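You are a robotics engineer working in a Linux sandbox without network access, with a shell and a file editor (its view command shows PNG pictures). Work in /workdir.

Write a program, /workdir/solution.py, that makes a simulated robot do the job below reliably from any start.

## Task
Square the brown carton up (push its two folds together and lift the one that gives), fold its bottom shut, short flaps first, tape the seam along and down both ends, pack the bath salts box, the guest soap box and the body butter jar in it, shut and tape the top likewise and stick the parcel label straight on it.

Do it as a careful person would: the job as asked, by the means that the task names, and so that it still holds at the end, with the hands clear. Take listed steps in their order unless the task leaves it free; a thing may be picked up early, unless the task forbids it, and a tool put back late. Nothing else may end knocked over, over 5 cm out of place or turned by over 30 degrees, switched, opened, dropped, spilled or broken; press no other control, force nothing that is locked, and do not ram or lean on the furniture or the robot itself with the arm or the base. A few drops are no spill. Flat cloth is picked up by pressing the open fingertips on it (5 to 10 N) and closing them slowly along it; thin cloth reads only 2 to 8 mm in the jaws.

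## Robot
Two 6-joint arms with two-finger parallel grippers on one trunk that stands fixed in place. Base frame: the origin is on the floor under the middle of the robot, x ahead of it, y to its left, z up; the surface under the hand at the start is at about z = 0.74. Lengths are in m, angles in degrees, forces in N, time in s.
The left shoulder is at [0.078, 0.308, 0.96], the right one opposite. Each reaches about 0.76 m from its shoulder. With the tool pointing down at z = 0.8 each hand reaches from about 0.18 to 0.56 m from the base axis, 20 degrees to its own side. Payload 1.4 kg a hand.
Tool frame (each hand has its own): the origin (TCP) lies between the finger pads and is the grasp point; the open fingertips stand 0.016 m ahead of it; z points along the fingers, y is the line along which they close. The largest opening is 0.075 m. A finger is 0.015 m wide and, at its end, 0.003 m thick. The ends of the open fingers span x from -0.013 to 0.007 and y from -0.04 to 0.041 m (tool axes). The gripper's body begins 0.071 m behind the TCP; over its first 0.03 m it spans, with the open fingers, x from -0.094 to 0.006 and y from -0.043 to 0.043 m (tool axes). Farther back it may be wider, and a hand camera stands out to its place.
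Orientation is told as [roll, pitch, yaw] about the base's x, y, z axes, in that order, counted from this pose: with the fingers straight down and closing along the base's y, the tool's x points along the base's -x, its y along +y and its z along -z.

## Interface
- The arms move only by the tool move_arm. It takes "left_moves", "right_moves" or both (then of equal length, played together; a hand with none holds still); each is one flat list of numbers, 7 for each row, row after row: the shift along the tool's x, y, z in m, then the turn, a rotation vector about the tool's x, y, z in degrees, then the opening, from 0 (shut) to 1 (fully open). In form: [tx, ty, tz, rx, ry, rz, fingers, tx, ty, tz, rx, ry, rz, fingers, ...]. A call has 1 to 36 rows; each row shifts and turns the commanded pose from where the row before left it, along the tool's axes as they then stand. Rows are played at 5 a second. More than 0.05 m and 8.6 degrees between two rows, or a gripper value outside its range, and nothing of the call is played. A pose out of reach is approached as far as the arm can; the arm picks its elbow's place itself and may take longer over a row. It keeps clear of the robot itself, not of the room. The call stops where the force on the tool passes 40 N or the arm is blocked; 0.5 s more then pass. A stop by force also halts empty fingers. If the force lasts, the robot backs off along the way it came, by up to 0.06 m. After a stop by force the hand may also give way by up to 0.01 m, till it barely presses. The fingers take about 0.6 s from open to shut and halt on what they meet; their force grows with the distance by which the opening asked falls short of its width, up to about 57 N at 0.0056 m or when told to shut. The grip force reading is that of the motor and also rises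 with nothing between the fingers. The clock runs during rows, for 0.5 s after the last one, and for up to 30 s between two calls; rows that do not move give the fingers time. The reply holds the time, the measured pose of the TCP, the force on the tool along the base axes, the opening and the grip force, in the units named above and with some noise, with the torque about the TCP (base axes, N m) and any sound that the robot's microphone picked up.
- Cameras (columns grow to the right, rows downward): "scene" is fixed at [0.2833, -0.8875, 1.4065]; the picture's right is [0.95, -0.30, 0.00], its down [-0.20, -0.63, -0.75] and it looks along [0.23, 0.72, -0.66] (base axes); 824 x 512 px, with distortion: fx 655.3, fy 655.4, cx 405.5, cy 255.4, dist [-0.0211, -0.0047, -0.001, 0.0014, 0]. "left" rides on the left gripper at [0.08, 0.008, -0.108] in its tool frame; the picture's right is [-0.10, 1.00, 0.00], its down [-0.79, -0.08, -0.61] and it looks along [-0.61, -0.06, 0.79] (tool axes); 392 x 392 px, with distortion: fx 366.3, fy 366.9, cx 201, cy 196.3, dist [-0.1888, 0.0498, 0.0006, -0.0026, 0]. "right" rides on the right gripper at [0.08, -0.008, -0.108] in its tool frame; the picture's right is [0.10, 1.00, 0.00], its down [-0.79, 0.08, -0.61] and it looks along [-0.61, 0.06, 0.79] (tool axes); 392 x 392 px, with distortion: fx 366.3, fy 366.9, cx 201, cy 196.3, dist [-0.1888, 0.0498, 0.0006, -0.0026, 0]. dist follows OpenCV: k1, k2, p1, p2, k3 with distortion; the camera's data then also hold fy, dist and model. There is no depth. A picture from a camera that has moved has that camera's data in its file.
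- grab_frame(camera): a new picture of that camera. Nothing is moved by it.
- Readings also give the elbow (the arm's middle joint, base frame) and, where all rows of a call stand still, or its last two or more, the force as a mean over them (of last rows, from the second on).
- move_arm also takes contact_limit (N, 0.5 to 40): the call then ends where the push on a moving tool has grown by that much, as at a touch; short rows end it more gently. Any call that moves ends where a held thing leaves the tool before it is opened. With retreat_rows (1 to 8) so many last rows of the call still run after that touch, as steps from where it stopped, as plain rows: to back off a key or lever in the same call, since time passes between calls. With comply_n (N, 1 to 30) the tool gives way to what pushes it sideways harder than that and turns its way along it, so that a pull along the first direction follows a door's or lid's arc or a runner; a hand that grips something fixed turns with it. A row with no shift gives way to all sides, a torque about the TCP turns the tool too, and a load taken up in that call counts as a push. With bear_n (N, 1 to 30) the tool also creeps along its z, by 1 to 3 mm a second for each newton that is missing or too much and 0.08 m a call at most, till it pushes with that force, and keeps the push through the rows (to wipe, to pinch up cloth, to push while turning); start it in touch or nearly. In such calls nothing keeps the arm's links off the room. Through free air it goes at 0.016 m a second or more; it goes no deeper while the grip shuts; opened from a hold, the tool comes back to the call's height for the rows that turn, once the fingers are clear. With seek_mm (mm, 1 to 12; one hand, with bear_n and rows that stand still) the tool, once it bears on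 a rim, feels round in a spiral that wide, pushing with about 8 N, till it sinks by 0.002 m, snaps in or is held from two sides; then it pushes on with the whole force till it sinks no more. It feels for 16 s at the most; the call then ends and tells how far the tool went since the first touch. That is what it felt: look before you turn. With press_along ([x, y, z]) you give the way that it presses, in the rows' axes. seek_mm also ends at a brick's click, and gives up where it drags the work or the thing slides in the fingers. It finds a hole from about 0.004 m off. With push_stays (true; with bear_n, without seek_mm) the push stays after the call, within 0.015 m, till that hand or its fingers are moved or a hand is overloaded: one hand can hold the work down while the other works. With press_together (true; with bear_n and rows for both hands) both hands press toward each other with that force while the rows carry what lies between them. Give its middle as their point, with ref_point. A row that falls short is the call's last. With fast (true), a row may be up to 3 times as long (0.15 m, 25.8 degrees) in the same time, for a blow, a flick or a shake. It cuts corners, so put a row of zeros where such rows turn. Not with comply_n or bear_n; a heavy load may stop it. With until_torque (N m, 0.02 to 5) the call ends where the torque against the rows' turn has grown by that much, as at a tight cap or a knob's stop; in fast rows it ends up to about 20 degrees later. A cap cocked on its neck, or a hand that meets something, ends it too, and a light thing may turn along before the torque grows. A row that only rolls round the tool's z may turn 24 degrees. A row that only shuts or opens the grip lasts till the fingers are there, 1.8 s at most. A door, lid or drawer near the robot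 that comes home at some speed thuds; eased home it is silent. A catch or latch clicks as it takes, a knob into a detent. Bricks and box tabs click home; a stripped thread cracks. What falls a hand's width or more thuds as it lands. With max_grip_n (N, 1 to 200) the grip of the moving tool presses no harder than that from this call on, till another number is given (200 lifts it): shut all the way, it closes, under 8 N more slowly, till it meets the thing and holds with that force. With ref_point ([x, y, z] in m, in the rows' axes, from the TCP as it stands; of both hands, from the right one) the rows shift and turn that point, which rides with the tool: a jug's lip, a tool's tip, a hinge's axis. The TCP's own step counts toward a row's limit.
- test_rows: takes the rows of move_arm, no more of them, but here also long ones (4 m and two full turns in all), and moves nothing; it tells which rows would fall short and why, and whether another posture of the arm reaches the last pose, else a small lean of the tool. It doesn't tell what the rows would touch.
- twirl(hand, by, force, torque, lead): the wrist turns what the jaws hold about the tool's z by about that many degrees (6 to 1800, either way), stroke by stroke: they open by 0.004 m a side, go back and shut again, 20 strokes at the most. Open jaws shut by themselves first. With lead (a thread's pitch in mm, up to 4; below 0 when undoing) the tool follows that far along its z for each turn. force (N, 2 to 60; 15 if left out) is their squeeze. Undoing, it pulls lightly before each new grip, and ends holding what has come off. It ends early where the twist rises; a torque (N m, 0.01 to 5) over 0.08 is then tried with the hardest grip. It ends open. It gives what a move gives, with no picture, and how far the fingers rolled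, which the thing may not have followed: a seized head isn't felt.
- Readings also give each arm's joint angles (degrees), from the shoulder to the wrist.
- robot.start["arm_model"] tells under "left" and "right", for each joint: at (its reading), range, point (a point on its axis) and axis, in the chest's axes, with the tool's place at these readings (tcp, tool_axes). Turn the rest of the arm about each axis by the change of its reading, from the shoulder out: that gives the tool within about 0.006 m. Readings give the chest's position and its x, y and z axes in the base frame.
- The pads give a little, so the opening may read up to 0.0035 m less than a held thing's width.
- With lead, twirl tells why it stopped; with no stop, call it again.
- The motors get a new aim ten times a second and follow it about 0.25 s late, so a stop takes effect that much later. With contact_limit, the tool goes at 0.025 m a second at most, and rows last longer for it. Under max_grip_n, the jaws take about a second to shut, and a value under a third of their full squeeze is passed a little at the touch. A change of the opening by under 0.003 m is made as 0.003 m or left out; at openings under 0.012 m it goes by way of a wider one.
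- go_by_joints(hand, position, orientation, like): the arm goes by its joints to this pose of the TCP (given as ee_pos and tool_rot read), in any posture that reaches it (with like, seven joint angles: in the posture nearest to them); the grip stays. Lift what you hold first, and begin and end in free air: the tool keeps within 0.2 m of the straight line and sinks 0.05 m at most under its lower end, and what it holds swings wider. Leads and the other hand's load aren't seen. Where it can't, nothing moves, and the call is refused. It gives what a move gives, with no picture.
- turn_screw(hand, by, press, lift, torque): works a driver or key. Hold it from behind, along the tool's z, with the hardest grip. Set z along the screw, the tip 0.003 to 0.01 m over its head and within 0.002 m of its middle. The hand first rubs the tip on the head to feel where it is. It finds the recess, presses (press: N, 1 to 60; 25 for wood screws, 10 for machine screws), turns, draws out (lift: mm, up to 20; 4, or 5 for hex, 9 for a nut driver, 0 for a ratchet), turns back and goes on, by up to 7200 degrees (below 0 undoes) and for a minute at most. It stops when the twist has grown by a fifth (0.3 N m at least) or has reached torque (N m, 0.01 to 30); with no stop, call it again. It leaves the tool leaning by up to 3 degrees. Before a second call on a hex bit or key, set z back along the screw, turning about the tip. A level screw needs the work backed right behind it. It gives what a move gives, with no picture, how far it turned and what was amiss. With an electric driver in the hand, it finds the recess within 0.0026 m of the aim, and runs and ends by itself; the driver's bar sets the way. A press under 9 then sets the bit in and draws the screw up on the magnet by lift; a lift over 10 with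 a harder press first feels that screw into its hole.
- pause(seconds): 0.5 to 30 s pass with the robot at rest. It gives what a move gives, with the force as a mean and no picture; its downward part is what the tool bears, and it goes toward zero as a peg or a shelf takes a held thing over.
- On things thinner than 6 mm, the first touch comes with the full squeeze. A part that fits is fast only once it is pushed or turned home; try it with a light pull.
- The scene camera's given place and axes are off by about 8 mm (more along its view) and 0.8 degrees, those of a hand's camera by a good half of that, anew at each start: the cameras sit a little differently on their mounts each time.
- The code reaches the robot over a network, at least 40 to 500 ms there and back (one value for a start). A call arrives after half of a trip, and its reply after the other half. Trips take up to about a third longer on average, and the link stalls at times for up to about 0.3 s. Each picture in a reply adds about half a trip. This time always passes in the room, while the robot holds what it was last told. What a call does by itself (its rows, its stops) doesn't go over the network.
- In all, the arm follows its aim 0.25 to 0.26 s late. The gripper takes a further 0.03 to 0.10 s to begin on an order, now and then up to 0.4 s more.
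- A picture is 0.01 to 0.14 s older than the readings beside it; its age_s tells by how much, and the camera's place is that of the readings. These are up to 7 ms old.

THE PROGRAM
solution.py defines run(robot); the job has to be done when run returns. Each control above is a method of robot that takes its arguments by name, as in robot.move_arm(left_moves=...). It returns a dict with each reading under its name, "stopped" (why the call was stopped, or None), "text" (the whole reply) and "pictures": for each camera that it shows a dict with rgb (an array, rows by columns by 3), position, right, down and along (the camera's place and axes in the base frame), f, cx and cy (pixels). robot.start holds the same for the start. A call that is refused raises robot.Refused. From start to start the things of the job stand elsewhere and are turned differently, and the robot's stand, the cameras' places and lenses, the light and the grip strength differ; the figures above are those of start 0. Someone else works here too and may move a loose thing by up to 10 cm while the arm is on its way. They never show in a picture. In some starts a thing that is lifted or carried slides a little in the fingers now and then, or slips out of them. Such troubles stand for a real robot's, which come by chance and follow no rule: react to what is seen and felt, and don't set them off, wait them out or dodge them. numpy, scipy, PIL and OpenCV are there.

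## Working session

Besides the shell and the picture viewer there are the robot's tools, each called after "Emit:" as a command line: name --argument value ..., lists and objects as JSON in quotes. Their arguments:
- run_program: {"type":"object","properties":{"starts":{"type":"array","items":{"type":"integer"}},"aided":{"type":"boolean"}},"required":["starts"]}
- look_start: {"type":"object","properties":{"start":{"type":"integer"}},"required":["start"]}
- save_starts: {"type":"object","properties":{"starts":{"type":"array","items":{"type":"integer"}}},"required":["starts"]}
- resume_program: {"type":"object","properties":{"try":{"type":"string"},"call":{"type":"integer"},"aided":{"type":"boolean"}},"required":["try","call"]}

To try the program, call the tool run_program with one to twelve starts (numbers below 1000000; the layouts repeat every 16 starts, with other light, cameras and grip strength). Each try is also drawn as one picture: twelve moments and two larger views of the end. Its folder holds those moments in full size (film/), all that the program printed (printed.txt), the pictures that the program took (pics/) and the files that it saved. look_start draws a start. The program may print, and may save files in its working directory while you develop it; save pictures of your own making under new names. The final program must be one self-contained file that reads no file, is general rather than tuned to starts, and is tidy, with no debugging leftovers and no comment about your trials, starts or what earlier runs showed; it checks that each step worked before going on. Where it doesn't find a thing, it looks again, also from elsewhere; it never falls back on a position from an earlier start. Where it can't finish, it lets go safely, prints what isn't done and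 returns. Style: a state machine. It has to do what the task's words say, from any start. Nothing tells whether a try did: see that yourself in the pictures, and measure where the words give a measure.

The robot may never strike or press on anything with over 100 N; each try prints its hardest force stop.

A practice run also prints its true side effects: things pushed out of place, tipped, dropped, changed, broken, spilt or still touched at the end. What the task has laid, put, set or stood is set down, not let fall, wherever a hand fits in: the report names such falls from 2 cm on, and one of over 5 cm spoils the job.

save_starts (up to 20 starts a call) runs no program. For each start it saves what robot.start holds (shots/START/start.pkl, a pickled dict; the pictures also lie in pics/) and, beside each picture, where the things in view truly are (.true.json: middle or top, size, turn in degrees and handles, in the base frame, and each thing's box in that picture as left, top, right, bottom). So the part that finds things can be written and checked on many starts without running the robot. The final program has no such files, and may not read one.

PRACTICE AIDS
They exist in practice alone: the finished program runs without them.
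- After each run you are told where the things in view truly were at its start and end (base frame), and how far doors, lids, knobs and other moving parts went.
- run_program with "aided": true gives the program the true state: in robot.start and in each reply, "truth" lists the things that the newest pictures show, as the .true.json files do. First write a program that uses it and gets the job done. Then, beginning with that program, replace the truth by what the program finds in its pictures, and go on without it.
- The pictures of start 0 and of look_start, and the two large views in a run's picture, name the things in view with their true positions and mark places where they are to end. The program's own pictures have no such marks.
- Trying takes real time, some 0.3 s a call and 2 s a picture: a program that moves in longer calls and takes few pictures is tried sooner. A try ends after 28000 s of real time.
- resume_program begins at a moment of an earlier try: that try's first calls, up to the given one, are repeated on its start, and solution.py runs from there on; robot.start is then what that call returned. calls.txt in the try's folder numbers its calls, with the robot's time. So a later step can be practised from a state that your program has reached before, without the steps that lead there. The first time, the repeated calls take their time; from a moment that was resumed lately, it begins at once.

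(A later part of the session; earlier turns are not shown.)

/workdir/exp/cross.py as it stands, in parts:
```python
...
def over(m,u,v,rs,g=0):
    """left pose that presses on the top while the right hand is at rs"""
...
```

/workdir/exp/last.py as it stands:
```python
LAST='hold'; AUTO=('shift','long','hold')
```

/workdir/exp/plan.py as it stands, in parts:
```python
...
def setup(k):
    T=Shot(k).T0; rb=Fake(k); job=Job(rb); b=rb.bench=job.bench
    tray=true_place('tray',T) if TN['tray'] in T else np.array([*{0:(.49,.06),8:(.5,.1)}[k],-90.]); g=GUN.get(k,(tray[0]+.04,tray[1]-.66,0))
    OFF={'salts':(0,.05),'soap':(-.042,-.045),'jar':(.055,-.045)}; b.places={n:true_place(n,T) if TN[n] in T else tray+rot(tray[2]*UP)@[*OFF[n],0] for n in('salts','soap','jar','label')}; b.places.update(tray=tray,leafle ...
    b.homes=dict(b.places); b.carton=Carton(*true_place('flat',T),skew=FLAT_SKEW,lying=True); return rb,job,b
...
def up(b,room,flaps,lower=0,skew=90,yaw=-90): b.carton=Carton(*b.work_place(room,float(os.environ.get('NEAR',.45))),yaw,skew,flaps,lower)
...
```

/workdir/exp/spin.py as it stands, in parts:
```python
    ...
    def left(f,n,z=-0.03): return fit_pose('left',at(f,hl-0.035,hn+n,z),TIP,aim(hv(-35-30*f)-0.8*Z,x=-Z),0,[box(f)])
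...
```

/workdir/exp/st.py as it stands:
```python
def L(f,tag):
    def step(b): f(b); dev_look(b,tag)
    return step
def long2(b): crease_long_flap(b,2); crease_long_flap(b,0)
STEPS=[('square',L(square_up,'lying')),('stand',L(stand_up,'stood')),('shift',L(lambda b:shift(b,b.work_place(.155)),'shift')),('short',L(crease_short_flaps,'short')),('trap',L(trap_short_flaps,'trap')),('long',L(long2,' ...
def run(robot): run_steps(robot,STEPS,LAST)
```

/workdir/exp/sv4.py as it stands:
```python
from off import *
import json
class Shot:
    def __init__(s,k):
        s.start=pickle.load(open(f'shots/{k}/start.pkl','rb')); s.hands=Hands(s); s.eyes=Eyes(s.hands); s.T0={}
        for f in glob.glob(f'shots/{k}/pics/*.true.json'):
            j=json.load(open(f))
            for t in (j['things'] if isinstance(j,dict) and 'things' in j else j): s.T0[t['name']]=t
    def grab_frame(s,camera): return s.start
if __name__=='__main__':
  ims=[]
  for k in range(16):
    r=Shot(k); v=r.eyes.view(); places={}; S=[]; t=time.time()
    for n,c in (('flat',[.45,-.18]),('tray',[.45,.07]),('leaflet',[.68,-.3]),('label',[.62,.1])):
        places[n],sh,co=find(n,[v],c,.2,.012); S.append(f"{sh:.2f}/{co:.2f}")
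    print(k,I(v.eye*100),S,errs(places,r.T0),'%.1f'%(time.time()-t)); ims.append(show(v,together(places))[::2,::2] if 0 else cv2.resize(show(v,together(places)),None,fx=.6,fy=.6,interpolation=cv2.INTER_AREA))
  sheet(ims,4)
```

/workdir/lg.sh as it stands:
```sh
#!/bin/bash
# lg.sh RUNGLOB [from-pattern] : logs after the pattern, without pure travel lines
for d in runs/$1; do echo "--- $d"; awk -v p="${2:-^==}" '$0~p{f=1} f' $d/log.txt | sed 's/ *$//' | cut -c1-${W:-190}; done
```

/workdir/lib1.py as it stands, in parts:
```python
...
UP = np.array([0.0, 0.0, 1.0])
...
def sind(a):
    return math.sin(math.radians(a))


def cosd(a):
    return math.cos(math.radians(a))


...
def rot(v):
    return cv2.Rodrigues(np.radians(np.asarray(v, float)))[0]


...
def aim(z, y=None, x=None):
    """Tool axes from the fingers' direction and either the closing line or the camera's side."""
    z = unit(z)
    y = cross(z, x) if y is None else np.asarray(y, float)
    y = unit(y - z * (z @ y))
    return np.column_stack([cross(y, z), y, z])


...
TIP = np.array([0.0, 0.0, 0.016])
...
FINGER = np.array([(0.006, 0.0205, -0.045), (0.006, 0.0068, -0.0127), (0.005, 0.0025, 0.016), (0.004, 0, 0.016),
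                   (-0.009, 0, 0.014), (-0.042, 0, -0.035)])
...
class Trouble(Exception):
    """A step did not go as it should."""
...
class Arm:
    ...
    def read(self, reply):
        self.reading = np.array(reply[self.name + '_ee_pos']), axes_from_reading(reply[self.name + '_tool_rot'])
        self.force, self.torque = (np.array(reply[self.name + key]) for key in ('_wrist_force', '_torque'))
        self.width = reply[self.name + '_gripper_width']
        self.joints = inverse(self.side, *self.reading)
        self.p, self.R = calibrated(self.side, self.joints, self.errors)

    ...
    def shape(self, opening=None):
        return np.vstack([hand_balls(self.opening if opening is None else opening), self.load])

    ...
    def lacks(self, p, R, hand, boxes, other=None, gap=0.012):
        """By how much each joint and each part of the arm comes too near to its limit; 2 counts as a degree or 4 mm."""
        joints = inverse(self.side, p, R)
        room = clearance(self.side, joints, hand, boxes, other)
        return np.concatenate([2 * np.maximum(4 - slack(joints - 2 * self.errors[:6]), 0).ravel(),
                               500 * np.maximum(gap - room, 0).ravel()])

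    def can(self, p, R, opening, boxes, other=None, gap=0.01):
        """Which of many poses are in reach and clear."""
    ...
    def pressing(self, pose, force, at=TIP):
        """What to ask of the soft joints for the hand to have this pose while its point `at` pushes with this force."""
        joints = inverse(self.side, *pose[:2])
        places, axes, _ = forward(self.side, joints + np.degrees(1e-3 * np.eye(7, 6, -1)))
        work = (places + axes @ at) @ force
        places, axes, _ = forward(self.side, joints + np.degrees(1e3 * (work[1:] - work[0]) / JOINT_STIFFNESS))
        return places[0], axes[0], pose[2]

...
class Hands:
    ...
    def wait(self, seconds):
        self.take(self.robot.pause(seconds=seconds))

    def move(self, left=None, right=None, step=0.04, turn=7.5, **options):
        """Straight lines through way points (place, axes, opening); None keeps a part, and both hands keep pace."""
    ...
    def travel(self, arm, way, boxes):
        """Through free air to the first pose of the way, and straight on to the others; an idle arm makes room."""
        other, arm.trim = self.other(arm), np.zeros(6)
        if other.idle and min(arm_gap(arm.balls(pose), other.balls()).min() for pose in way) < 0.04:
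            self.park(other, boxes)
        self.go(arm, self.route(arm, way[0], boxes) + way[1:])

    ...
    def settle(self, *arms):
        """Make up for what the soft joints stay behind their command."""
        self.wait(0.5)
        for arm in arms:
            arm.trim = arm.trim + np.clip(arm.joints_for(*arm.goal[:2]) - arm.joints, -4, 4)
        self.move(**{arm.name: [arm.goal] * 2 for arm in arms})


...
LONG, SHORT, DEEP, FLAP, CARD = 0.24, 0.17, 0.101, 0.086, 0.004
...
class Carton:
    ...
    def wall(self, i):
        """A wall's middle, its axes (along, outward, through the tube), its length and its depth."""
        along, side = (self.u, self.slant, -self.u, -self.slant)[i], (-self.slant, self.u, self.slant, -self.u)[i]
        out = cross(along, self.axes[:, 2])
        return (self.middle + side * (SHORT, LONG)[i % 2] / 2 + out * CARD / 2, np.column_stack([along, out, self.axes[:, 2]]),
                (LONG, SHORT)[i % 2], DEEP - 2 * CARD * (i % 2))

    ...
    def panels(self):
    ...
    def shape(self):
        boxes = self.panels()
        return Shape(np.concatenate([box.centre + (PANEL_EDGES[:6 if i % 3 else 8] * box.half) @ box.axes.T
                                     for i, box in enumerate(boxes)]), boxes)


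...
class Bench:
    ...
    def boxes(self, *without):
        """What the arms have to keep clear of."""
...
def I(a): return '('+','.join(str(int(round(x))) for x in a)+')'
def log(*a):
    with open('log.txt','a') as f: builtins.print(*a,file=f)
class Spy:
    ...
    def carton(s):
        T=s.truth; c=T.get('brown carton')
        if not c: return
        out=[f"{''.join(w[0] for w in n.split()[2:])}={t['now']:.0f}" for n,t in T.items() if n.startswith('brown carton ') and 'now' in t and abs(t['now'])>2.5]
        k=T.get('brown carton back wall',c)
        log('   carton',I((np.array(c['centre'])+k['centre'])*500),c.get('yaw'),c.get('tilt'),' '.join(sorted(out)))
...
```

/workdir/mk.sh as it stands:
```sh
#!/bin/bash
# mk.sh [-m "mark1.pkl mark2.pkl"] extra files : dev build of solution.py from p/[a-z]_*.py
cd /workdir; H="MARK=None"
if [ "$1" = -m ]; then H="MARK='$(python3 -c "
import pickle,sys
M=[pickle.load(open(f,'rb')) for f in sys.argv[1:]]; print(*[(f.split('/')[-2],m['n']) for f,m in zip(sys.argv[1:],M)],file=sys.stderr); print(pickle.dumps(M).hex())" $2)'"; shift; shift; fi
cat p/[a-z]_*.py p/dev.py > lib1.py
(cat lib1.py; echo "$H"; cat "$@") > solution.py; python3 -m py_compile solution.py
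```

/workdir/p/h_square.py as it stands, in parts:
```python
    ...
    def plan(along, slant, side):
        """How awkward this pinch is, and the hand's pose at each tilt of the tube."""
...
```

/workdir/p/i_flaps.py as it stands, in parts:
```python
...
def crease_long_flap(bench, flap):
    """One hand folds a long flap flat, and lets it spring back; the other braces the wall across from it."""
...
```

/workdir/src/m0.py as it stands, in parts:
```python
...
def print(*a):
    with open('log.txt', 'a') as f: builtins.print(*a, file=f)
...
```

```bash
cd /workdir && cat p/h_square.py p/i_flaps.py exp/plan.py
```

```text
# ---------------------------------------------------------------- squaring the carton and standing it up

FLAT_SIDE = np.array([0.006, 0.0, 0.016])


def pad(opening, finger):
    """The end of one finger's pad, in tool axes."""
    return np.array([0.0, finger * 0.0375 * opening, 0.016])


def square_up(bench):
    """Push the two folds together and lift the right one; then bend the tube past square, as it springs back.

    The flat carton opens only if the left fingertip's corner pushes near the table and the right finger overhangs.
    Past square that finger lies on the fold like a lid, so that the tube needs the left hand no longer.
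    """
    hands, carton, boxes = bench.hands, bench.carton, bench.boxes('carton')
    left, right, u, away = hands.left, hands.right, carton.u, -carton.axes[:, 2]
    fold = carton.place - (LONG / 2 + 0.008) * u - 0.02 * away

    def stop(shift, force=0.0, weight=0.0, height=-0.002, lean=0.55):
        wish = aim(lean * u + 0.4 * away - UP, x=0.15 * u - away)
        pose, = left.fit([fold + (shift - 0.004) * u + height * UP], wish, boxes=boxes)
        return left.pressing(pose, force * u - weight * UP)

    def push(angle, shift, force=0.0, height=0.0):
        overhang = np.interp(angle, (0, 30, 60, 90, 105, 120), (7, 19, 25, 45, 58, 66))
        face, depth = cosd(overhang) * u + sind(overhang) * UP, np.interp(angle, (0, 20, 45), (0.005, 0.011, 0.02))
        point = fold + (shift + LONG + SHORT * cosd(angle)) * u + (CARD + SHORT * sind(angle) + height) * UP + (0.004 + 0.3 * depth) * face
        wish = aim(sind(overhang - 8.5) * u + 0.3 * away - cosd(overhang - 8.5) * UP, x=-away)
        pose, = right.fit([point], wish, TIP - [0, 0, depth], boxes=boxes)
        return right.pressing(pose, -force * (cosd(overhang - 7) * u + sind(overhang - 7) * UP))

    def check(angle):
        diagonal = norm([LONG + SHORT * cosd(angle), SHORT * sind(angle)])
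        log('gap', norm(left.tip() - right.tip()) - diagonal)
        if abs(norm(left.tip() - right.tip()) - diagonal - 0.004) > 0.016:
            raise Trouble('the carton does not open between the hands')

    hands.travel(left, [stop(0, height=height) for height in (0.1, 0.014)], bench.boxes())
    hands.travel(right, [push(1, 0.02, height=height) for height in (0.1, 0.015)], bench.boxes())
    hands.settle(left, right)
    hands.move(stop(0, 0, 7), push(1, 0.02), step=0.006)
    hands.move([stop(0, 0, 5), stop(0, 4, 4)], [push(1, 0, 6), push(8, 0, 11)], step=0.006)
    check(0)
    steps = ((14, 14), (16, 22), (20, 28), (20, 28), (30, 22))
    hands.move([stop(0, force - 6, 4) for _, force in steps] + [stop(0, 6)],
               [push(angle, 0, force) for angle, force in steps] + [push(45, 0, 9)], step=0.008)
    check(42)
    steps = ((60, 0, 0, 0.55), (78, 0, 0.01, 0.55), (85, 0.05, 0.016, 0.85), (100, 0.05, 0.016, 0.9), (112, 0.05, 0.016, 0.9))
    hands.move([stop(shift, 3, 0, height, lean) for _, shift, height, lean in steps],
               [push(angle, shift, 3) for angle, shift, *_ in steps], step=0.008)
    hands.move(left.backed(0.01 * UP - 0.02 * u, 0.1 * (UP - u), 0.2 * (UP - u) - 0.05 * away, boxes=boxes))
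    hands.move(right=[push(angle, 0.05, 2) for angle in (120, 130, 141)], step=0.008)
    hands.wait(2)
    hands.move(right=[push(angle, 0.05) for angle in (130, 115, 100)] + [push(95, 0.06, height=0.06)], step=0.012)


def stand_up(bench):
    """Pinch the middle of the upper flap at the near end, and tip the lying tube onto its far end.

    So near its base the hand cannot be level. It wedges the flap with a soft grip that shuts as the tube tilts.
    """
    hands, right, lying = bench.hands, bench.hands.right, bench.carton
    standing = Carton(*bench.work_place(0.155, nearest=0.38), -90, lying.skew, lower=lying.lower)
    boxes, tilts, leans, bite = bench.boxes('carton'), np.arange(0, 91, 7.5), np.arange(0, 101, 2.5), 0.036
    shares = np.minimum(1, tilts / 60)
    middles = lying.middle + shares[:, None] * (standing.middle - lying.middle)
    middles[:, 2] = [TABLE + (lying.middle[2] - TABLE) * cosd(a) + (standing.middle[2] - TABLE) * sind(a) for a in tilts]
    middles[:, 2] += np.interp(tilts, (30, 60, 80, 90), (0, 0.005, 0.008, 0.002))
    turns = np.array([[rot(share * wrap(-90 - lying.yaw) * UP) @ lying.axes @ rot([-a, 0, 0]) for a in leans] for share in shares])
    spot = (lying.on_flap(2, 0, FLAP - bite) - lying.middle) @ lying.axes
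    wedges, leads = np.radians(np.maximum(leans - tilts[:, None], 0) * (tilts[:, None] < 55)), np.clip((tilts - 30) / 6, 0, 5)
    widths = bite * np.sin(wedges) + CARD * np.cos(wedges)

    def plan(along, slant, side):
        """How awkward this pinch is, and the hand's pose at each tilt of the tube."""
        axes = turns @ aim([-sind(slant), 0, -cosd(slant)], x=[side, 0, 0])
        places = middles + turns[np.arange(len(tilts)), np.searchsorted(leans, tilts)] @ (spot + [along, 0, 0])
        places = places[:, None] - axes @ TIP + side * widths[..., None] / 2 * axes[..., 1]
        fine = right.can(places, axes, 0.5, boxes)
        for back in (0, 0.045):
            fine[0] &= right.can(places[0] - back * axes[0, :, :, 2], axes[0], 0.7, boxes + lying.panels())
        ahead = leans - (tilts + leads)[:, None]
        misfits = np.maximum(ahead, -2.5 * ahead) + 1000 * ~fine
        poses = [(places[i, best], axes[i, best], widths[i, best] / 0.075) for i, best in enumerate(misfits.argmin(1))]
        jump = np.abs(np.diff([inverse(RIGHT, p, R) for p, R, _ in poses], axis=0)).max()
        return misfits.min(1).max() + misfits.min(1).mean() + 300 * abs(along) + max(jump - 25, 0), poses, leans[misfits.argmin(1)], (along, slant, side)

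    cost, poses, gives, g = min((plan(along, slant, side) for along in (-0.02, 0, 0.02) for slant in range(-30, 31, 6)
                                 for side in (1, -1)), key=lambda entry: entry[0])
    log('grasp', np.round(g, 3), I(gives), round(cost))
    if cost > 1000:
        raise Trouble('the lying carton is out of reach')
    p, R, opening = poses[0]
    opening, poses = min(opening + 0.3, 1), [(p, R, 0.0) for p, R, _ in poses]
    hands.travel(right, [(p - 0.045 * R[:, 2], R, opening)], boxes + lying.panels())
    hands.settle(right)
    hands.move(right=(p, R, opening), step=0.015)
    hands.move(right=poses[0], max_grip_n=8)
    for pose in poses[1:6]:
        with contextlib.suppress(Slipped):
            hands.move(right=pose, step=0.012, max_grip_n=8 if right.width > 0.012 else 200)
    if not 0.001 < right.width < 0.012:
        raise Trouble('the flap is not between the fingers')
    hands.move(right=poses[6:-2], step=0.015, max_grip_n=200)
    hands.move(right=[(None, None, 0.2)] + [(p, R, 0.4) for p, R, _ in poses[-2:]], step=0.006)
    hands.move(right=right.backed(0.065 * UP, opening=0.55))
    bench.carton = standing


def carry(bench, axle, way, force, lean=1.0):
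    """Hold the end walls between two fingertips, which make an axle through this point, and take it along the way.

    The way has (point, yaw, tilt) for the axle and the carton on it; the tilt is the carton's own doing.
    """
    hands, carton, boxes = bench.hands, bench.carton, bench.boxes('carton')
    arms, bulk = (hands.left, hands.right), carton.bulk()

    def hold(arm, point, yaw, tilt, force=0.0, gap=0.0, lift=0.0):
        spin = rot(wrap(yaw - carton.yaw) * UP)
        inward, turn = arm.side * heading(yaw), spin @ rot(tilt * carton.u)
        body = Box(point + turn @ (bulk.centre - axle), turn @ bulk.axes, bulk.half)
        wish = rot((ROLL * tilt - 20) * heading(yaw)) @ aim(lean * inward - UP, x=0.15 * inward - heading(yaw + 90))
        pose, = arm.fit([point - (LONG / 2 + CARD + 0.002 + gap) * inward + lift * UP], wish, FLAT_SIDE, boxes=boxes + [body])
        return arm.pressing(pose, force * inward, FLAT_SIDE)

    def both(*steps, **options):
        hands.move(*([hold(arm, *step) for step in steps] for arm in arms), **options)

    start, end = (axle, carton.yaw, 0), way[-1]
    for arm in arms:
        hands.travel(arm, [hold(arm, *start, 0, *off) for off in ((0.035, 0.1), (0.025, 0.02), (0.015, 0))], bench.boxes())
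    hands.settle(*arms)
    both(start, (*start, force), step=0.008)
    gap = norm(hands.left.tip(FLAT_SIDE) - hands.right.tip(FLAT_SIDE)) - LONG - 2 * CARD
    log('gap', gap)
    for step in way:
        both((*step, force), step=0.012)
    both(end, (*end, 0, 0.015), step=0.01)
    both((*end, 0, 0.04, 0.05), (*end, 0, 0.05, 0.11))


def shift(bench, place, yaw=-90):
    """Slide the standing carton."""
    carton = bench.carton
    axle = carton.middle + 0.015 * UP
    carry(bench, axle, [(axle + share * (on_table(place) - carton.place), carton.yaw + share * wrap(yaw - carton.yaw), 0)
                        for share in (0.33, 0.67, 1)], 4)
    bench.carton = Carton(*place, yaw, carton.skew, carton.flaps, carton.lower)


def tip_over(bench, place):
    """Tip the taped carton a quarter turn away from the robot, and set it down with its middle at the place.

    The axle lies behind and below its middle. As that rises, the carton rolls over its far edge by its own weight.
    """
    carton, bulk, ahead = bench.carton, bench.carton.bulk(), heading(bench.carton.yaw + 90)
    back, low = (0.036, 0.04) if carton.lying else (0.055, 0.033)
    axle = carton.middle - back * ahead - low * UP
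    front, height = np.abs(ahead @ bulk.axes) @ bulk.half + (bulk.centre - axle) @ ahead, axle[2] - TABLE
    peak, top = math.degrees(math.atan2(front, height)), math.hypot(front, height) + 0.012
    heights = [(tilt, front * sind(tilt) + height * cosd(tilt)) for tilt in np.linspace(0, peak, 6)[1:-1]]
    start, end, way = on_table(axle), on_table(place) - [low, 0, 0], []
    for tilt, height in heights + [(peak, top), (90, top), (90, front - 0.003)]:
        share = min(tilt / peak, 1)
        way.append((start + share * (end - start) + height * UP, carton.yaw + share * wrap(-90 - carton.yaw), tilt))
    carry(bench, axle, way, SQ)
    bench.carton = Carton(*place, -90, lower=90, lying=not carton.lying)


SQ, ROLL = 9, 0.5


# ---------------------------------------------------------------- folding the four flaps

def long_flaps(carton):
    """Room that the hands leave to the long flaps while these stand."""
    return [Box(carton.rim + side * 0.1 * carton.slant, carton.axes, [0.12, 0.017, 0.088]) for side in (-1, 1)]


def crease_short_flaps(bench):
    """Both hands push the short flaps in past level, which also squares the tube; they stay partly folded."""
    hands, carton = bench.hands, bench.carton
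    u, v, boxes, opening = carton.u, carton.v, bench.boxes('carton') + long_flaps(carton), 0.6

    def path(arm, angles, lift=0.0):
        s = -arm.side
        return arm.fit([carton.rim + s * (0.122 - 0.062 * sind(a)) * u - 0.003 * v + (0.062 * cosd(a) + lift) * UP for a in angles],
                       aim(0.35 * v - 0.45 * s * u - UP, -u), pad(opening, -s), opening, boxes, gap=0.008)

    for arm, flap in ((hands.left, 3), (hands.right, 1)):
        start = [carton.flaps[flap] - 20]
        hands.travel(arm, path(arm, start, 0.05) + path(arm, start), bench.boxes())
    hands.settle(hands.left, hands.right)
    angles = [angle for angle in (0, 15, 30, 45, 60, 75, 90, 100, 110) if angle > min(carton.flaps[[1, 3]]) - 20]
    hands.move(path(hands.left, angles), path(hands.right, angles), step=0.01)
    hands.wait(2)
    hands.move(*(path(arm, (90, 70, 50)) + path(arm, [30], 0.04) for arm in (hands.left, hands.right)))


def trap_short_flaps(bench):
    """With both short flaps held down, the right hand pinches the far flap and bends it over them."""
    hands, carton = bench.hands, bench.carton
    left, right, u, v = hands.left, hands.right, carton.u, carton.v
    hinge, boxes = carton.rim + SHORT / 2 * carton.slant + 0.068 * u, bench.boxes('carton')

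    def straddle(lean, before, back=0.0):
        R = aim(sind(lean) * v - cosd(lean) * UP, x=u)
        return hinge - before * v - 0.004 * UP - R @ (pad(1, 1) + [0, 0, back]), R, 1.0

    def pinch(lean, opening, back=0.008):
        R = aim(sind(lean) * v - cosd(lean) * UP, x=u)
        return hinge + 0.002 * (UP + v) - back * R[:, 2], R, opening

    lean = next((lean for lean in range(20, 40) if right.can(*straddle(lean, 0.01, 0.1), boxes)), 40)
    log('lean', lean)
    press = left.fit([carton.rim - along * u - 0.015 * v + height * UP for along, height in ((0.1, 0.1), (0.075, 0.05), (0.065, -0.004))],
                     aim(u + 0.2 * v - UP, v), boxes=boxes + long_flaps(carton), other=right.balls(straddle(lean, 0.02)))
    hands.travel(left, press[:1], bench.boxes())
    hands.move(press[1:], step=0.02)
    hands.settle(left)
    hands.travel(right, [straddle(lean, 0, 0.1)], boxes + carton.panels())
    hands.settle(right)
    hands.move(right=[straddle(lean, 0.01, 0.05), straddle(lean, 0.02)], step=0.015)
    hands.move(right=[straddle(lean + 3, 0.02), pinch(lean, 0.7, 0.004), pinch(lean, 0.4, 0.006), pinch(lean, 0), pinch(lean, 0)])
    hands.move(right=[pinch(35, 0), pinch(50, 0)], turn=4)
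    hands.move(left.backed(0.05 * UP - 0.02 * u, 0.12 * UP - 0.08 * u))
    hands.wait(3)
    hands.move(right=[pinch(50, 0.6)] * 2 + [pinch(48, 0.6, 0.06), pinch(42, 0.6, 0.12)])


def crease_long_flap(bench, flap):
    """One hand folds a long flap flat, and lets it spring back; the other braces the wall across from it."""
    hands, carton, boxes = bench.hands, bench.carton, bench.boxes('carton')
    pusher, brace = (hands.right, hands.left) if flap == 2 else (hands.left, hands.right)
    u, v = carton.u, carton.v

    def tip(arm, inward, height, push=0.0, press=0.0):
        towards = arm.side * v
        point = carton.rim - (SHORT / 2 + CARD + 0.004 - inward) * towards + height * UP
        wish = aim(arm.side * u + 0.15 * towards - UP, x=-arm.side * u - UP)
        pose, = arm.fit([point], wish, boxes=boxes + (carton.panels() if arm is brace else []), weight=np.array([1, 1, 2]))
        return arm.pressing(pose, push * towards - press * UP)

    for arm, height in ((brace, -0.014), (pusher, 0.05)):
        hands.travel(arm, [tip(arm, -0.035, 0.11), tip(arm, -0.03, height + 0.02), tip(arm, -0.008 - 0.014 * (arm is pusher), height)],
                     boxes + carton.panels())
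    hands.settle(brace, pusher)
    fresh = np.clip(1 - carton.flaps[flap] / 25, 0, 1)
    for step in ((0.01, 0.05, 6 * fresh, 0), (0.04, 0.05, 4 + 2 * fresh, 2), (0.055, 0.035, 3.5, 4), (0.06, 0.018, 1.5, 5), (0.06, 0.002, 0, 8)):
        hands.move(**{pusher.name: tip(pusher, *step), brace.name: tip(brace, 0, -0.014, step[2])}, step=0.008)
    hands.wait(1)
    hands.move(**{pusher.name: [tip(pusher, 0.055, 0.02), tip(pusher, 0.035, 0.06), tip(pusher, 0, 0.11)],
                  brace.name: [tip(brace, -0.005, -0.014), tip(brace, -0.025, 0.01), tip(brace, -0.035, 0.11)]}, step=0.015)
    carton.flaps[flap] = 50


def hold_shut(bench):
    """The left hand's open fingers press both creased long flaps flat, and stay on them."""
    hands, left, carton, boxes = bench.hands, bench.hands.left, bench.carton, bench.boxes('carton')

    def fork(height, force=0.0):
        pose, = left.fit([carton.rim - 0.08 * carton.u + height * UP], aim(carton.u - UP, carton.v), TIP, 1.0, boxes)
        return left.pressing(pose, -force * UP)

    hands.travel(left, [fork(0.11), fork(0.075)], boxes + carton.panels())
    hands.settle(left)
    hands.move([fork(0.04), fork(0.005, 10), fork(0.002, 16)], step=0.008)
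    log('fork', left.tip()[2] - carton.rim[2])


"""offline feasibility of the stages on all layouts: plan.py stage[,stage] [layouts]"""
from sv4 import *
import lib1,os
GUN={6:(.448,-.587,-7),9:(.467,-.641,17),13:(.536,-.665,-24),4:(.459,-.489,-1),14:(.541,-.62,0)}
LEAF={0:(725,-257,2),1:(740,-300,10),2:(725,-182,-14),3:(674,-252,0),4:(714,-206,6),5:(726,-240,0),6:(671,-212,-5),7:(636,-242,0),8:(750,-266,-5),9:(708,-350,-14),10:(674,-176,6),11:(730,-215,-10),12:(676,-323,5),13:(755,-390,8),14:(728,-285,0),15:(729,-287,0)}
class Fake:
    class Refused(Exception): pass
    def __init__(s,k):
        s.start=pickle.load(open(f'shots/{k}/start.pkl','rb')); s.t=0; s.bad=[]
        s.P={h:[np.array(s.start[h+'_ee_pos']),axes_from_reading(s.start[h+'_tool_rot'])] for h in('left','right')}; s.w={'left':.075,'right':.075}; s.n=0
    def r(s):
        r=dict(s.start,text='',time=s.t,stopped=None)
        for h,(p,R) in s.P.items(): r[h+'_ee_pos']=p; r[h+'_tool_rot']=Rotation.from_matrix(R@DOWN).as_euler('xyz',degrees=True); r[h+'_gripper_width']=s.w[h]
        return r
    def move_arm(s,left_moves=None,right_moves=None,**k):
        s.n+=1; worst={}
        for i in range(int(len(left_moves or right_moves)//7*(.3 if 'contact_limit' in k else 1))):
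            for h,m,sd in(('left',left_moves,1),('right',right_moves,-1)):
                if m: row=np.array(m[7*i:7*i+7]); p,R=s.P[h]; s.P[h]=[p+R@row[:3],R@rot(row[3:6])]; s.w[h]=max(row[6]*.075,s.held if hasattr(s,'held') else 0)
            J={sd:inverse(sd,*s.P[h]) for h,sd in(('left',1),('right',-1))}
            for h,sd in(('left',1),('right',-1)):
                for key,val in ((f'slack{slack(J[sd]).argmin()}',slack(J[sd]).min()-1),('room',1000*clearance(sd,J[sd],hand_balls(s.w[h]/.075,False),s.bench.boxes('carton','gun') if s.bench.homes else []).min()-3)): worst[h[0]+key]=min(worst.get(h[0]+key,0),val)
            worst['arms']=min(worst.get('arms',0),1000*clearance(1,J[1],hand_balls(s.w['left']/.075,False),[],arm_balls(-1,J[-1],hand_balls(s.w['right']/.075))).min()+5)
        s.bad+=[f'#{s.n}{k}{v:.0f}' for k,v in worst.items() if v<-.5]; s.t+=len(left_moves or right_moves)/35+0.8; return dict(s.r(),stopped='touch' if 'contact_limit' in k else None)
    def grab_frame(s,camera): return s.r()
    def pause(s,seconds): s.t+=seconds; return s.r()
def setup(k):
    T=Shot(k).T0; rb=Fake(k); job=Job(rb); b=rb.bench=job.bench
    tray=true_place('tray',T) if TN['tray'] in T else np.array([*{0:(.49,.06),8:(.5,.1)}[k],-90.]); g=GUN.get(k,(tray[0]+.04,tray[1]-.66,0))
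    OFF={'salts':(0,.05),'soap':(-.042,-.045),'jar':(.055,-.045)}; b.places={n:true_place(n,T) if TN[n] in T else tray+rot(tray[2]*UP)@[*OFF[n],0] for n in('salts','soap','jar','label')}; b.places.update(tray=tray,leaflet=np.array(LEAF[k])*[.001,.001,1],gun=np.array([*(np.array([*g[:2],0])+rot(g[2]*UP)@[-.0885,-.017,0])[:2],g[2]]))
    b.homes=dict(b.places); b.carton=Carton(*true_place('flat',T),skew=FLAT_SKEW,lying=True); return rb,job,b
def look(b): b.eyes.look(b.carton.rim if not b.carton.lying else b.carton.middle,b.boxes(),(b.hands.right,b.hands.left))
def up(b,room,flaps,lower=0,skew=90,yaw=-90): b.carton=Carton(*b.work_place(room,float(os.environ.get('NEAR',.45))),yaw,skew,flaps,lower)
def prep(b,name,lower):
    c=b.carton
    if name=='stand_up': b.carton=Carton(*(c.place+.045*c.u)[:2],c.yaw,86,lying=True)
    if name=='lay': up(b,.2,(90,90,90,90))
    if name=='rise': b.carton=Carton(*b.work_place(.2),-90,lower=90,lying=True)
    if name=='crease_short_flaps': up(b,.155,(0,0,0,0),lower,80)
    if name=='trap_short_flaps': up(b,.155,(0,60,0,60),lower)
    if name=='far': up(b,.155,(0,84,24,84),lower)
    if name=='near': up(b,.155,(0,88,50,88),lower)
    if name=='hold_shut': up(b,.155,(50,88,50,88),lower)
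    if name=='slide': up(b,.13,(0,0,0,0),lower,yaw=-102)
lib1.rise=lambda b:tip_over(b,b.work_place(.155)); lib1.lay=lambda b:tip_over(b,b.work_place(.2))
lib1.far=lambda b:crease_long_flap(b,2); lib1.near=lambda b:crease_long_flap(b,0); lib1.slide=lambda b:shift(b,b.work_place(.155))
if __name__=='__main__':
  for name in sys.argv[1].split(','):
    print(name); name,_,lower=name.partition(':')
    for k in map(int,sys.argv[2:]) if sys.argv[2:] else range(16):
        rb,job,b=setup(k); out=[]; lib1.log=lambda *a:a[0] in('gap','fork') or out.append(' '.join(map(str,a))); prep(b,name,int(lower or 0)); t=time.time(); look(b); rb.bad=[]; rb.n=0
        try: getattr(lib1,name)(b)
        except Trouble as e: out.append(f'TROUBLE#{rb.n} {e}')
        if rb.bad or out: print(' ',k,*rb.bad,*out,'%.0fs'%(time.time()-t))
```

Emit:
resume_program --try "088_start5" --call 136 --aided true

```text
start 5: the program ran to its end; ended at 353 s after 88 calls; force stops 0; side effects: none; picture: runs/089_start5/film.png
truly, at the start (base frame, m): brown carton middle [0.511, -0.173, 0.742], turned -94.0 degrees; bath salts box middle [0.54, 0.1, 0.763], turned -90.0 degrees; brown carton inside top [0.466, -0.17, 0.828], turned -94.0 degrees; guest soap box middle [0.445, 0.142, 0.759], turned -90.0 degrees; body butter jar middle [0.445, 0.045, 0.764], turned -90.0 degrees; parcel label middle [0.684, 0.07, 0.815], turned -90.0 degrees; brown carton left bottom flap middle [0.424, -0.132, 0.749], turned to 0.0 degrees (shut 90.0, open 0.0); brown carton front bottom flap middle [0.417, -0.166, 0.742], turned to 0.0 degrees (shut 90.0, open 0.0); brown carton back bottom flap middle [0.406, -0.336, 0.752], turned to 0.0 degrees (shut 90.0, open 0.0); brown carton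 left wall middle [0.513, -0.138, 0.749], turned to 2.0 degrees (shut 90.0, open 0.0); brown carton right bottom flap middle [0.408, -0.371, 0.745], turned to -0.0 degrees (shut 90.0, open 0.0); brown carton back wall middle [0.5, -0.342, 0.752], turned to 178.0 degrees (shut 90.0, open 0.0); brown carton right wall middle [0.497, -0.377, 0.745], turned to 2.0 degrees (shut 90.0, open 0.0); brown carton left top flap middle [0.603, -0.144, 0.749], turned to 0.0 degrees (shut 90.0, open 0.0); brown carton front top flap middle [0.605, -0.179, 0.742], turned to 0.0 degrees (shut 90.0, open 0.0); toiletries tray middle [0.49, 0.1, 0.745], turned -90.0 degrees
truly, at the end (base frame, m): brown carton middle [0.369, -0.144, 0.876], turned -102.0 degrees; bath salts box middle [0.54, 0.1, 0.763], turned -90.0 degrees; brown carton inside top [0.454, -0.162, 0.921], turned -102.0 degrees; parcel label middle [0.684, 0.07, 0.815], turned -90.0 degrees; brown carton back bottom flap middle [0.52, -0.181, 0.966], turned to 25.7 degrees (shut 90.0, open 0.0); brown carton back wall middle [0.538, -0.185, 0.876], turned to 91.6 degrees (shut 90.0, open 0.0); brown carton front bottom flap middle [0.37, -0.144, 0.97], turned to 1.4 degrees (shut 90.0, open 0.0); brown carton left bottom flap middle [0.469, -0.087, 0.93], turned to 81.1 degrees (shut 90.0, open 0.0); brown carton right bottom flap middle [0.438, -0.242, 0.925], turned to 87.5 degrees (shut 90.0, open 0.0); brown carton back top flap middle [0.539, -0.185, 0.783], turned to -0.8 degrees (shut 90.0, open 0.0); brown carton left wall middle [0.479, -0.045, 0.876], turned to 88.4 degrees (shut 90.0, open 0.0); brown carton right wall middle [0.429, -0.284, 0.876], turned to 88.4 degrees (shut 90.0, open 0.0); brown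 carton left top flap middle [0.479, -0.046, 0.787], turned to 1.3 degrees (shut 90.0, open 0.0); brown carton right top flap middle [0.428, -0.284, 0.787], turned to -1.1 degrees (shut 90.0, open 0.0); brown carton front top flap middle [0.37, -0.144, 0.783], turned to 1.4 degrees (shut 90.0, open 0.0); carton leaflet middle [0.82, -0.24, 0.873], turned -90.0 degrees
truly, parts that move: brown carton left bottom flap turns from 90 (shut) to 0 (open) degrees: 0 at the start, 0 to 106 on the way, 81.1 at the end; brown carton front bottom flap turns from 90 (shut) to 0 (open) degrees: 0 at the start, -1.5 to 4 on the way, 1.4 at the end; brown carton back bottom flap turns from 90 (shut) to 0 (open) degrees: 0 at the start, -12 to 50.9 on the way, 25.7 at the end; brown carton left wall turns from 90 (shut) to 0 (open) degrees: 2 at the start, 2 to 89 on the way, 88.4 at the end; brown carton right bottom flap turns from 90 (shut) to 0 (open) degrees: -0 at the start, -0 to 107.4 on the way, 87.5 at the end; brown carton back wall turns from 90 (shut) to 0 (open) degrees: 178 at the start, 91 to 178 on the way, 91.6 at the end; brown carton right wall turns from 90 (shut) to 0 (open) degrees: 2 at the start, 2 to 89 on the way, 88.4 at the end; brown carton left top flap turns from 90 (shut) to 0 (open) degrees: 0 at the start, 0 to 3.2 on the way, 1.3 at the end
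```

```bash
cd /workdir && ./lg.sh "089*" | head -90
```

```text
--- runs/089_start5
== shift
#139 L(516,10,891)e(-3,-1,1)f(9,-1,-1)w0 legs(487,-128,-101,88)(0,0,1,0) t90 z876
#141 R(464,-267,893)e(-1,1,3)f(-2,1,2)w0 legs(487,-128,-101,88)(0,0,1,0) t90 z876
#144 L(518,12,889)e(-1,1,-2)f(9,-2,0)w0 R(466,-268,889)e(0,0,-1)f(-9,4,0)w0 legs(487,-128,-101,88)(0,0,1,0) t90 z876
#146 L(518,-5,894)e(4,3,0)f(-9,3,1)w0 R(471,-251,889)e(0,-3,-5)f(4,-2,1)w0 legs(487,-129,-101,88)(0,0,1,0) t90 z876
gap -0.0006818073121107535
#148 L(503,-10,893)e(5,3,-1)f(-8,4,0)w0 R(469,-256,888)e(1,-2,-6)f(10,-6,0)w0 legs(480,-133,-98,87)(0,0,1,0) t90 z876
#150 L(482,-14,885)e(2,4,-7)f(10,0,-3)w0 R(467,-262,889)e(1,-2,-6)f(8,-5,-1)w0 legs(471,-139,-95,87)(0,0,1,0) t90 z876
#152 L(467,-22,891)e(2,3,-2)f(7,0,0)w0 R(465,-269,888)e(2,-4,-7)f(2,-2,-3)w0 legs(463,-146,-91,86)(0,0,1,0) t90 z878
#154 L(463,-3,888)e(-1,1,-1)f(9,-2,0)w0 R(466,-288,886)e(2,0,-4)f(6,-3,0)w0 legs(461,-146,-91,86)(0,0,1,0) t90 z876
#156 L(464,30,999)e(0,-1,-1)f(8,-2,1)w0 R(465,-329,993)e(1,-5,-8)f(7,-4,2)w0 legs(461,-146,-91,86)(0,0,1,0) t90 z876
#159 R(351,-127,1158)e(1,1,0)f(3,0,4)w75 legs(461,-146,-91,86)(0,0,1,0) t90 z876
#161 L(395,-44,1092)e(0,-1,-1)f(9,-2,3)w75 legs(461,-146,-91,86)(0,0,1,0) t90 z876
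LOOK shift legs(461,-146,-91,86)(0,0,1,0)
MARK shift 165
== short
#166 L(449,-19,987)e(-7,5,-6)f(8,-6,2)w45 legs(461,-146,-91,86)(0,0,1,0) t90 z876
#167 R(445,-270,992)e(-7,-2,-1)f(6,-2,2)w45 legs(461,-146,-91,86)(0,0,1,0) t90 z876
#169 L(458,-25,997)e(1,-1,3)f(0,0,2)w45 R(452,-269,992)e(0,0,-1)f(2,0,-1)w45 legs(461,-146,-91,86)(0,0,1,0) t90 z876
#170 L(457,-106,918)e(2,-3,4)f(8,-6,5)w45 R(461,-183,916)e(4,4,5)f(-7,-1,1)w45 legs(462,-145,-90,88)(-1,107,-2,106) t90 z876
#172 L(458,-79,1030)e(2,-4,0)f(0,0,-1)w45 R(465,-215,1031)e(10,1,2)f(-6,1,-2)w45 legs(468,-151,-89,87)(-1,60,-1,59) t90 z876
#174 R(320,-169,1133)e(3,-3,-2)f(2,0,4)w75 legs(468,-151,-89,87)(-1,60,-1,59) t90 z876
#175 L(376,-33,1090)e(2,-1,-3)f(7,-3,4)w75 legs(468,-151,-89,87)(-1,60,-1,59) t90 z876
LOOK short legs(468,-151,-89,87)(-1,60,-1,59)
MARK short 179
== trap
lean 20
#180 L(447,-48,1028)e(-4,3,1)f(-1,1,3)w0 legs(468,-151,-89,87)(-1,60,-1,59) t90 z876
#181 L(447,-86,927)e(-4,0,4)f(0,0,4)w0 legs(469,-151,-90,88)(-2,60,-1,92) t90 z876
#183 L(453,-88,925)e(1,-2,1)f(0,0,4)w0 legs(469,-151,-90,88)(-2,60,-1,93) t90 z876
#184 R(554,-222,1031)e(-2,-1,1)f(-9,-2,-5)w75 legs(469,-151,-90,88)(-2,60,-1,94) t90 z876
#186 R(557,-221,1029)e(1,1,0)f(-9,-2,-5)w75 legs(469,-151,-90,88)(-2,60,-1,94) t90 z876
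#187 R(564,-222,937)e(-5,0,1)f(0,2,6)w75 legs(471,-151,-90,88)(-2,93,-1,94) t90 z876
#188 R(572,-218,933)e(12,3,11)f(5,2,14)w3 legs(486,-153,-88,88)(-1,87,22,94) t90 z876
#189 R(568,-219,931)e(5,2,7)f(3,0,6)w3 legs(484,-153,-88,89)(-1,88,51,94) t90 z876
#190 L(462,-11,1039)e(9,-3,-5)f(0,-1,-3)w0 legs(484,-153,-88,89)(-1,88,51,87) t90 z876
#192 R(498,-221,1011)e(10,2,4)f(0,-1,-2)w44 legs(465,-151,-90,88)(-1,88,25,80) t90 z876
#194 R(438,-204,1132)e(3,0,1)f(-4,-2,-4)w74 legs(465,-151,-90,88)(-1,88,25,80) t90 z876
#195 L(411,-59,1084)e(0,0,1)f(-3,1,-1)w75 legs(465,-151,-90,88)(-1,88,25,80) t90 z876
LOOK trap legs(465,-151,-90,88)(-1,88,25,80)
MARK trap 199
== long
#201 R(361,-384,1008)e(-2,-2,-1)f(0,0,1)w74 legs(465,-151,-90,88)(-1,88,25,80) t90 z876
#203 L(372,-162,916)e(7,-10,3)f(-4,5,-2)w0 legs(496,-163,-90,88)(1,88,25,80) t90 z876
#205 R(583,-149,983)e(2,2,6)f(-8,0,-2)w0 legs(496,-163,-90,88)(1,88,25,80) t90 z876
#208 L(364,-151,913)e(0,1,0)f(-7,8,-2)w0 R(580,-152,976)e(0,-1,-1)f(-8,0,-2)w0 legs(496,-163,-90,88)(1,88,25,80) t90 z876
#210 L(363,-144,906)e(-9,7,-6)f(2,-4,0)w0 R(554,-152,973)e(6,-1,-4)f(12,-1,3)w0 legs(483,-163,-92,88)(1,88,28,81) t90 z876
#212 L(364,-145,909)e(-23,7,-8)f(-1,-8,3)w0 R(539,-155,974)e(36,-2,1)f(16,-2,5)w0 legs(476,-167,-94,89)(3,88,28,81) t90 z876
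#214 L(362,-144,908)e(-22,9,-8)f(-15,11,-6)w0 R(538,-153,967)e(47,2,11)f(10,-3,13)w0 legs(473,-166,-94,88)(4,88,29,81) t90 z876
#216 L(361,-144,908)e(-16,8,-6)f(-6,2,1)w0 R(542,-151,954)e(48,5,16)f(4,-2,13)w0 legs(472,-166,-94,88)(4,88,30,82) t90 z876
#218 L(360,-145,908)e(-11,6,-5)f(2,-8,4)w0 R(541,-152,944)e(40,7,26)f(8,-4,30)w0 legs(472,-166,-94,88)(4,88,32,82) t90 z876
#221 L(336,-152,1038)e(-1,-1,1)f(-5,8,-5)w0 R(556,-154,1030)e(-2,-3,-7)f(-5,1,-4)w0 legs(455,-156,-101,88)(1,88,26,81) t90 z876
#223 R(575,-151,922)e(9,-2,7)f(4,1,2)w0 legs(455,-156,-101,88)(1,88,26,81) t90 z876 right hand out of reach, approached as far as the arm can: row 8 (row 8: the arm would meet the other arm;
TROUBLE long a pose was out of reach
MARK trouble 223
```

```bash
cd /workdir && cat > exp/pf.py <<'E'
from plan import *
def pinch(carton,flap,angle,slant,side,r=.065,bite=.025,sg=1):
    middle,axes,_,depth=carton.wall(flap); bent=axes@rot([angle,0,0])
    R=aim(sg*cosd(slant)*carton.u-sind(slant)*bent[:,2],x=side*bent[:,2])
    return middle+depth/2*UP+r*bent[:,2]-sg*(LONG/2-bite)*carton.u-R@TIP,R
for lower in (0,90):
  for flap in (2,0):
    print('lower',lower,'flap',flap)
    for k in (0,2,6,7,9,10,12,13):
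        rb,job,b=setup(k); up(b,.155,(0,60,0,60),lower); out=[]
        for side in (1,-1):
            res=[]
            for slant in (-10,0,10,20,30,45):
                P=[pinch(b.carton,flap,a,slant,side) for a in range(0,91,5)]
                ok=b.hands.left.can(np.array([p for p,R in P]),np.array([R for p,R in P]),0.3,b.boxes('carton'))
                res.append(5*(np.argmin(np.append(ok,False))-1))
            out.append(I(res))
        print(' ',k,I(b.carton.place[:2]*1000),*out)
E
cd exp && time python3 pf.py 2>&1 | tail -40 || true; head -5 sv4.py
```

```text
lower 0 flap 2
Traceback (most recent call last):
  File "/workdir/exp/pf.py", line 10, in <module>
    rb,job,b=setup(k); up(b,.155,(0,60,0,60),lower); out=[]
             ~~~~~^^^
  File "/workdir/exp/plan.py", line 28, in setup
    T=Shot(k).T0; rb=Fake(k); job=Job(rb); b=rb.bench=job.bench
      ~~~~^^^
  File "/workdir/exp/sv4.py", line 5, in __init__
    s.start=pickle.load(open(f'shots/{k}/start.pkl','rb')); s.hands=Hands(s); s.eyes=Eyes(s.hands); s.T0={}
                        ~~~~^^^^^^^^^^^^^^^^^^^^^^^^^^^^^
FileNotFoundError: [Errno 2] No such file or directory: 'shots/0/start.pkl'
from off import *
import json
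class Shot:
    def __init__(s,k):
        s.start=pickle.load(open(f'shots/{k}/start.pkl','rb')); s.hands=Hands(s); s.eyes=Eyes(s.hands); s.T0={}
real	0m0.612s
user	0m0.624s
sys	0m0.078s
```

```bash
cd /workdir && time python3 exp/pf.py 2>&1 | tail -40
```

```text
lower 0 flap 2
  0 (465,-195) (-5,-5,-5,-5,-5,-5) (90,90,90,90,-5,-5)
  2 (465,-155) (-5,-5,-5,-5,-5,-5) (30,90,90,90,-5,-5)
  6 (450,-166) (-5,-5,-5,-5,-5,-5) (90,90,90,90,-5,-5)
  7 (450,-177) (-5,-5,-5,-5,-5,-5) (90,90,90,90,-5,-5)
  9 (450,-255) (-5,-5,-5,-5,-5,-5) (90,90,90,-5,-5,-5)
  10 (450,-105) (-5,-5,-5,-5,-5,90) (-5,90,90,85,85,-5)
  12 (450,-255) (-5,-5,-5,-5,-5,-5) (90,90,90,-5,-5,-5)
  13 (484,-269) (-5,-5,-5,-5,-5,-5) (90,90,-5,-5,-5,-5)
lower 0 flap 0
  0 (465,-195) (-5,-5,-5,-5,-5,-5) (-5,90,90,90,40,15)
  2 (465,-155) (-5,-5,-5,-5,-5,-5) (-5,90,90,75,45,20)
  6 (450,-166) (-5,-5,-5,-5,-5,-5) (-5,90,90,75,50,25)
  7 (450,-177) (-5,-5,-5,-5,-5,-5) (-5,90,90,80,50,20)
  9 (450,-255) (-5,-5,-5,-5,-5,-5) (90,90,90,90,40,10)
  10 (450,-105) (-5,-5,-5,-5,-5,-5) (-5,90,90,70,45,25)
  12 (450,-255) (-5,-5,-5,-5,-5,-5) (90,90,90,90,40,10)
  13 (484,-269) (-5,-5,-5,-5,-5,-5) (90,90,90,90,20,0)
lower 90 flap 2
  0 (465,-195) (-5,-5,-5,-5,-5,-5) (-5,90,90,85,-5,-5)
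  2 (465,-155) (-5,-5,-5,-5,-5,-5) (-5,90,85,80,80,-5)
  6 (450,-166) (-5,-5,-5,-5,-5,-5) (-5,-5,-5,80,80,-5)
  7 (450,-177) (-5,-5,-5,-5,-5,-5) (-5,-5,80,80,80,-5)
  9 (450,-255) (-5,-5,-5,-5,-5,-5) (-5,10,90,90,-5,-5)
  10 (450,-105) (-5,-5,-5,-5,-5,75) (-5,70,75,75,75,75)
  12 (450,-255) (-5,-5,-5,-5,-5,-5) (-5,0,90,90,-5,-5)
  13 (484,-269) (-5,-5,-5,-5,-5,-5) (-5,90,90,-5,-5,-5)
lower 90 flap 0
  0 (465,-195) (-5,-5,-5,-5,-5,-5) (-5,90,90,90,50,25)
  2 (465,-155) (-5,-5,-5,-5,-5,-5) (-5,90,90,75,50,30)
  6 (450,-166) (-5,-5,-5,-5,-5,-5) (-5,90,85,75,55,35)
  7 (450,-177) (-5,-5,-5,-5,-5,-5) (-5,90,80,80,55,30)
  9 (450,-255) (-5,-5,-5,-5,-5,-5) (-5,90,90,90,50,20)
  10 (450,-105) (-5,-5,-5,-5,-5,-5) (-5,90,90,70,55,35)
  12 (450,-255) (-5,-5,-5,-5,-5,-5) (-5,90,90,85,50,20)
  13 (484,-269) (-5,-5,-5,-5,-5,-5) (-5,90,90,75,30,10)
real	0m1.253s
user	0m1.347s
sys	0m0.092s
```

```bash
cd /workdir && cp p/i_flaps.py exp/old_flaps.py && python3 - <<'E'
s=open('p/i_flaps.py').read()
a=s.index('def trap_short_flaps'); b=s.index('def hold_shut')
new='''def fold_long_flap(bench, flap):
    """The left hand pinches a long flap at its left edge, turns it almost flat about its crease and lets it spring back.

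    It would jam on short flaps that stand up, so the right hand's back lies across them till it is half way over.
    """
    hands, carton, boxes = bench.hands, bench.carton, bench.boxes('carton')
    left, right, u, v = hands.left, hands.right, carton.u, carton.v
    middle, axes, _, depth = carton.wall(flap)
    start, ironing = carton.flaps[flap], carton.flaps[2 - flap] < 30

    def pinch(angle, slant, opening=0.0, back=0.0, press=0.0):
        outward = (axes @ rot([angle, 0, 0]))[:, 2]
        R = aim(cosd(slant) * u - sind(slant) * outward, x=-outward)
        point = middle + depth / 2 * UP + 0.058 * outward - (LONG / 2 - 0.027) * u
        return left.pressing((point - R @ (TIP + [0, 0, back]), R, opening), -press * UP)

    def iron(height):
        R = rot(-10 * u) @ aim(-sind(39) * u - cosd(39) * UP, x=UP)
        return carton.rim - 0.062 * u - 0.018 * v + height * UP - R @ FINGER[4], R, 0.0

    def lack(slant):
        poses = [pinch(angle, slant) for angle in range(0, 86, 12)] + [pinch(start, slant, back=0.05)]
        return sum(left.lacks(p, R, left.shape(0.5), boxes).sum() for p, R, _ in poses) + 0.1 * abs(slant - 15)

    slant = min(range(0, 36, 5), key=lack)
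    log('slant', slant)
    hands.travel(left, [pinch(start, slant, 0.8, 0.05)], boxes + carton.panels())
    if ironing:
        hands.travel(right, [iron(0.11), iron(0.06)], boxes + carton.panels())
    hands.settle(left, *[right] * ironing)
    hands.move(pinch(start, slant, 0.8), step=0.015)
    hands.move(pinch(start, slant), max_grip_n=200)
    if not 0.001 < left.width < 0.008:
        raise Trouble('the long flap is not between the fingers')
    if ironing:
        hands.move(right=[iron(0.02), iron(-0.012)], step=0.012)
        hands.move([pinch(angle, slant, press=4) for angle in range(int(start) + 10, 47, 6)])
        hands.move(right=[iron(0.06), iron(0.12)])
    for angle in range(55 if ironing else int(start) + 10, 86, 10):
        hands.move(pinch(angle, slant, press=4), turn=5)
    hands.wait(2)
    hands.move([pinch(angle, slant) for angle in (70, 58, 46)])
    hands.move([pinch(46, slant, 0.4)] * 2 + [pinch(46, slant, 0.4, 0.05)], step=0.015)
    carton.flaps[flap] = 46


'''
open('p/i_flaps.py','w').write(s[:a]+new+s[b:])
s=open('exp/st.py').read()
s=s.replace("def long2(b): crease_long_flap(b,2); crease_long_flap(b,0)\n","").replace("('trap',L(trap_short_flaps,'trap')),('long',L(long2,'long'))","('far',L(lambda b:fold_long_flap(b,2),'far')),('near',L(lambda b:fold_long_flap(b,0),'near'))")
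open('exp/st.py','w').write(s)
s=open('exp/plan.py').read()
s=s.replace("crease_long_flap","fold_long_flap").replace("(0,84,24,84)","(0,60,0,60)").replace("in('gap','fork')","in('gap','fork','slant')").replace("s.held if hasattr(s,'held') else 0",".003")
open('exp/plan.py','w').write(s)
E
echo "LAST='hold'; AUTO=('far','near','hold')" > exp/last.py; ./mk.sh -m "runs/089_start5/mark_short.pkl" exp/st.py exp/last.py && time python3 exp/plan.py far,near,far:90,near:90,hold_shut,hold_shut:90 2>&1 | tail -40
```

```text
far
Traceback (most recent call last):
  File "/workdir/exp/plan.py", line 52, in <module>
    try: getattr(lib1,name)(b)
         ~~~~~~~~~~~~~~~~~~^^^
  File "/workdir/exp/plan.py", line 46, in <lambda>
    lib1.far=lambda b:fold_long_flap(b,2); lib1.near=lambda b:fold_long_flap(b,0); lib1.slide=lambda b:shift(b,b.work_place(.155))
                      ~~~~~~~~~~~~~~^^^^^
  File "/workdir/lib1.py", line 1270, in fold_long_flap
    hands.settle(left, *[right] * ironing)
                        ~~~~~~~~^~~~~~~~~
TypeError: can't multiply sequence by non-int of type 'numpy.bool'('089_start5', 179)

real	0m1.426s
user	0m1.469s
sys	0m0.128s
```

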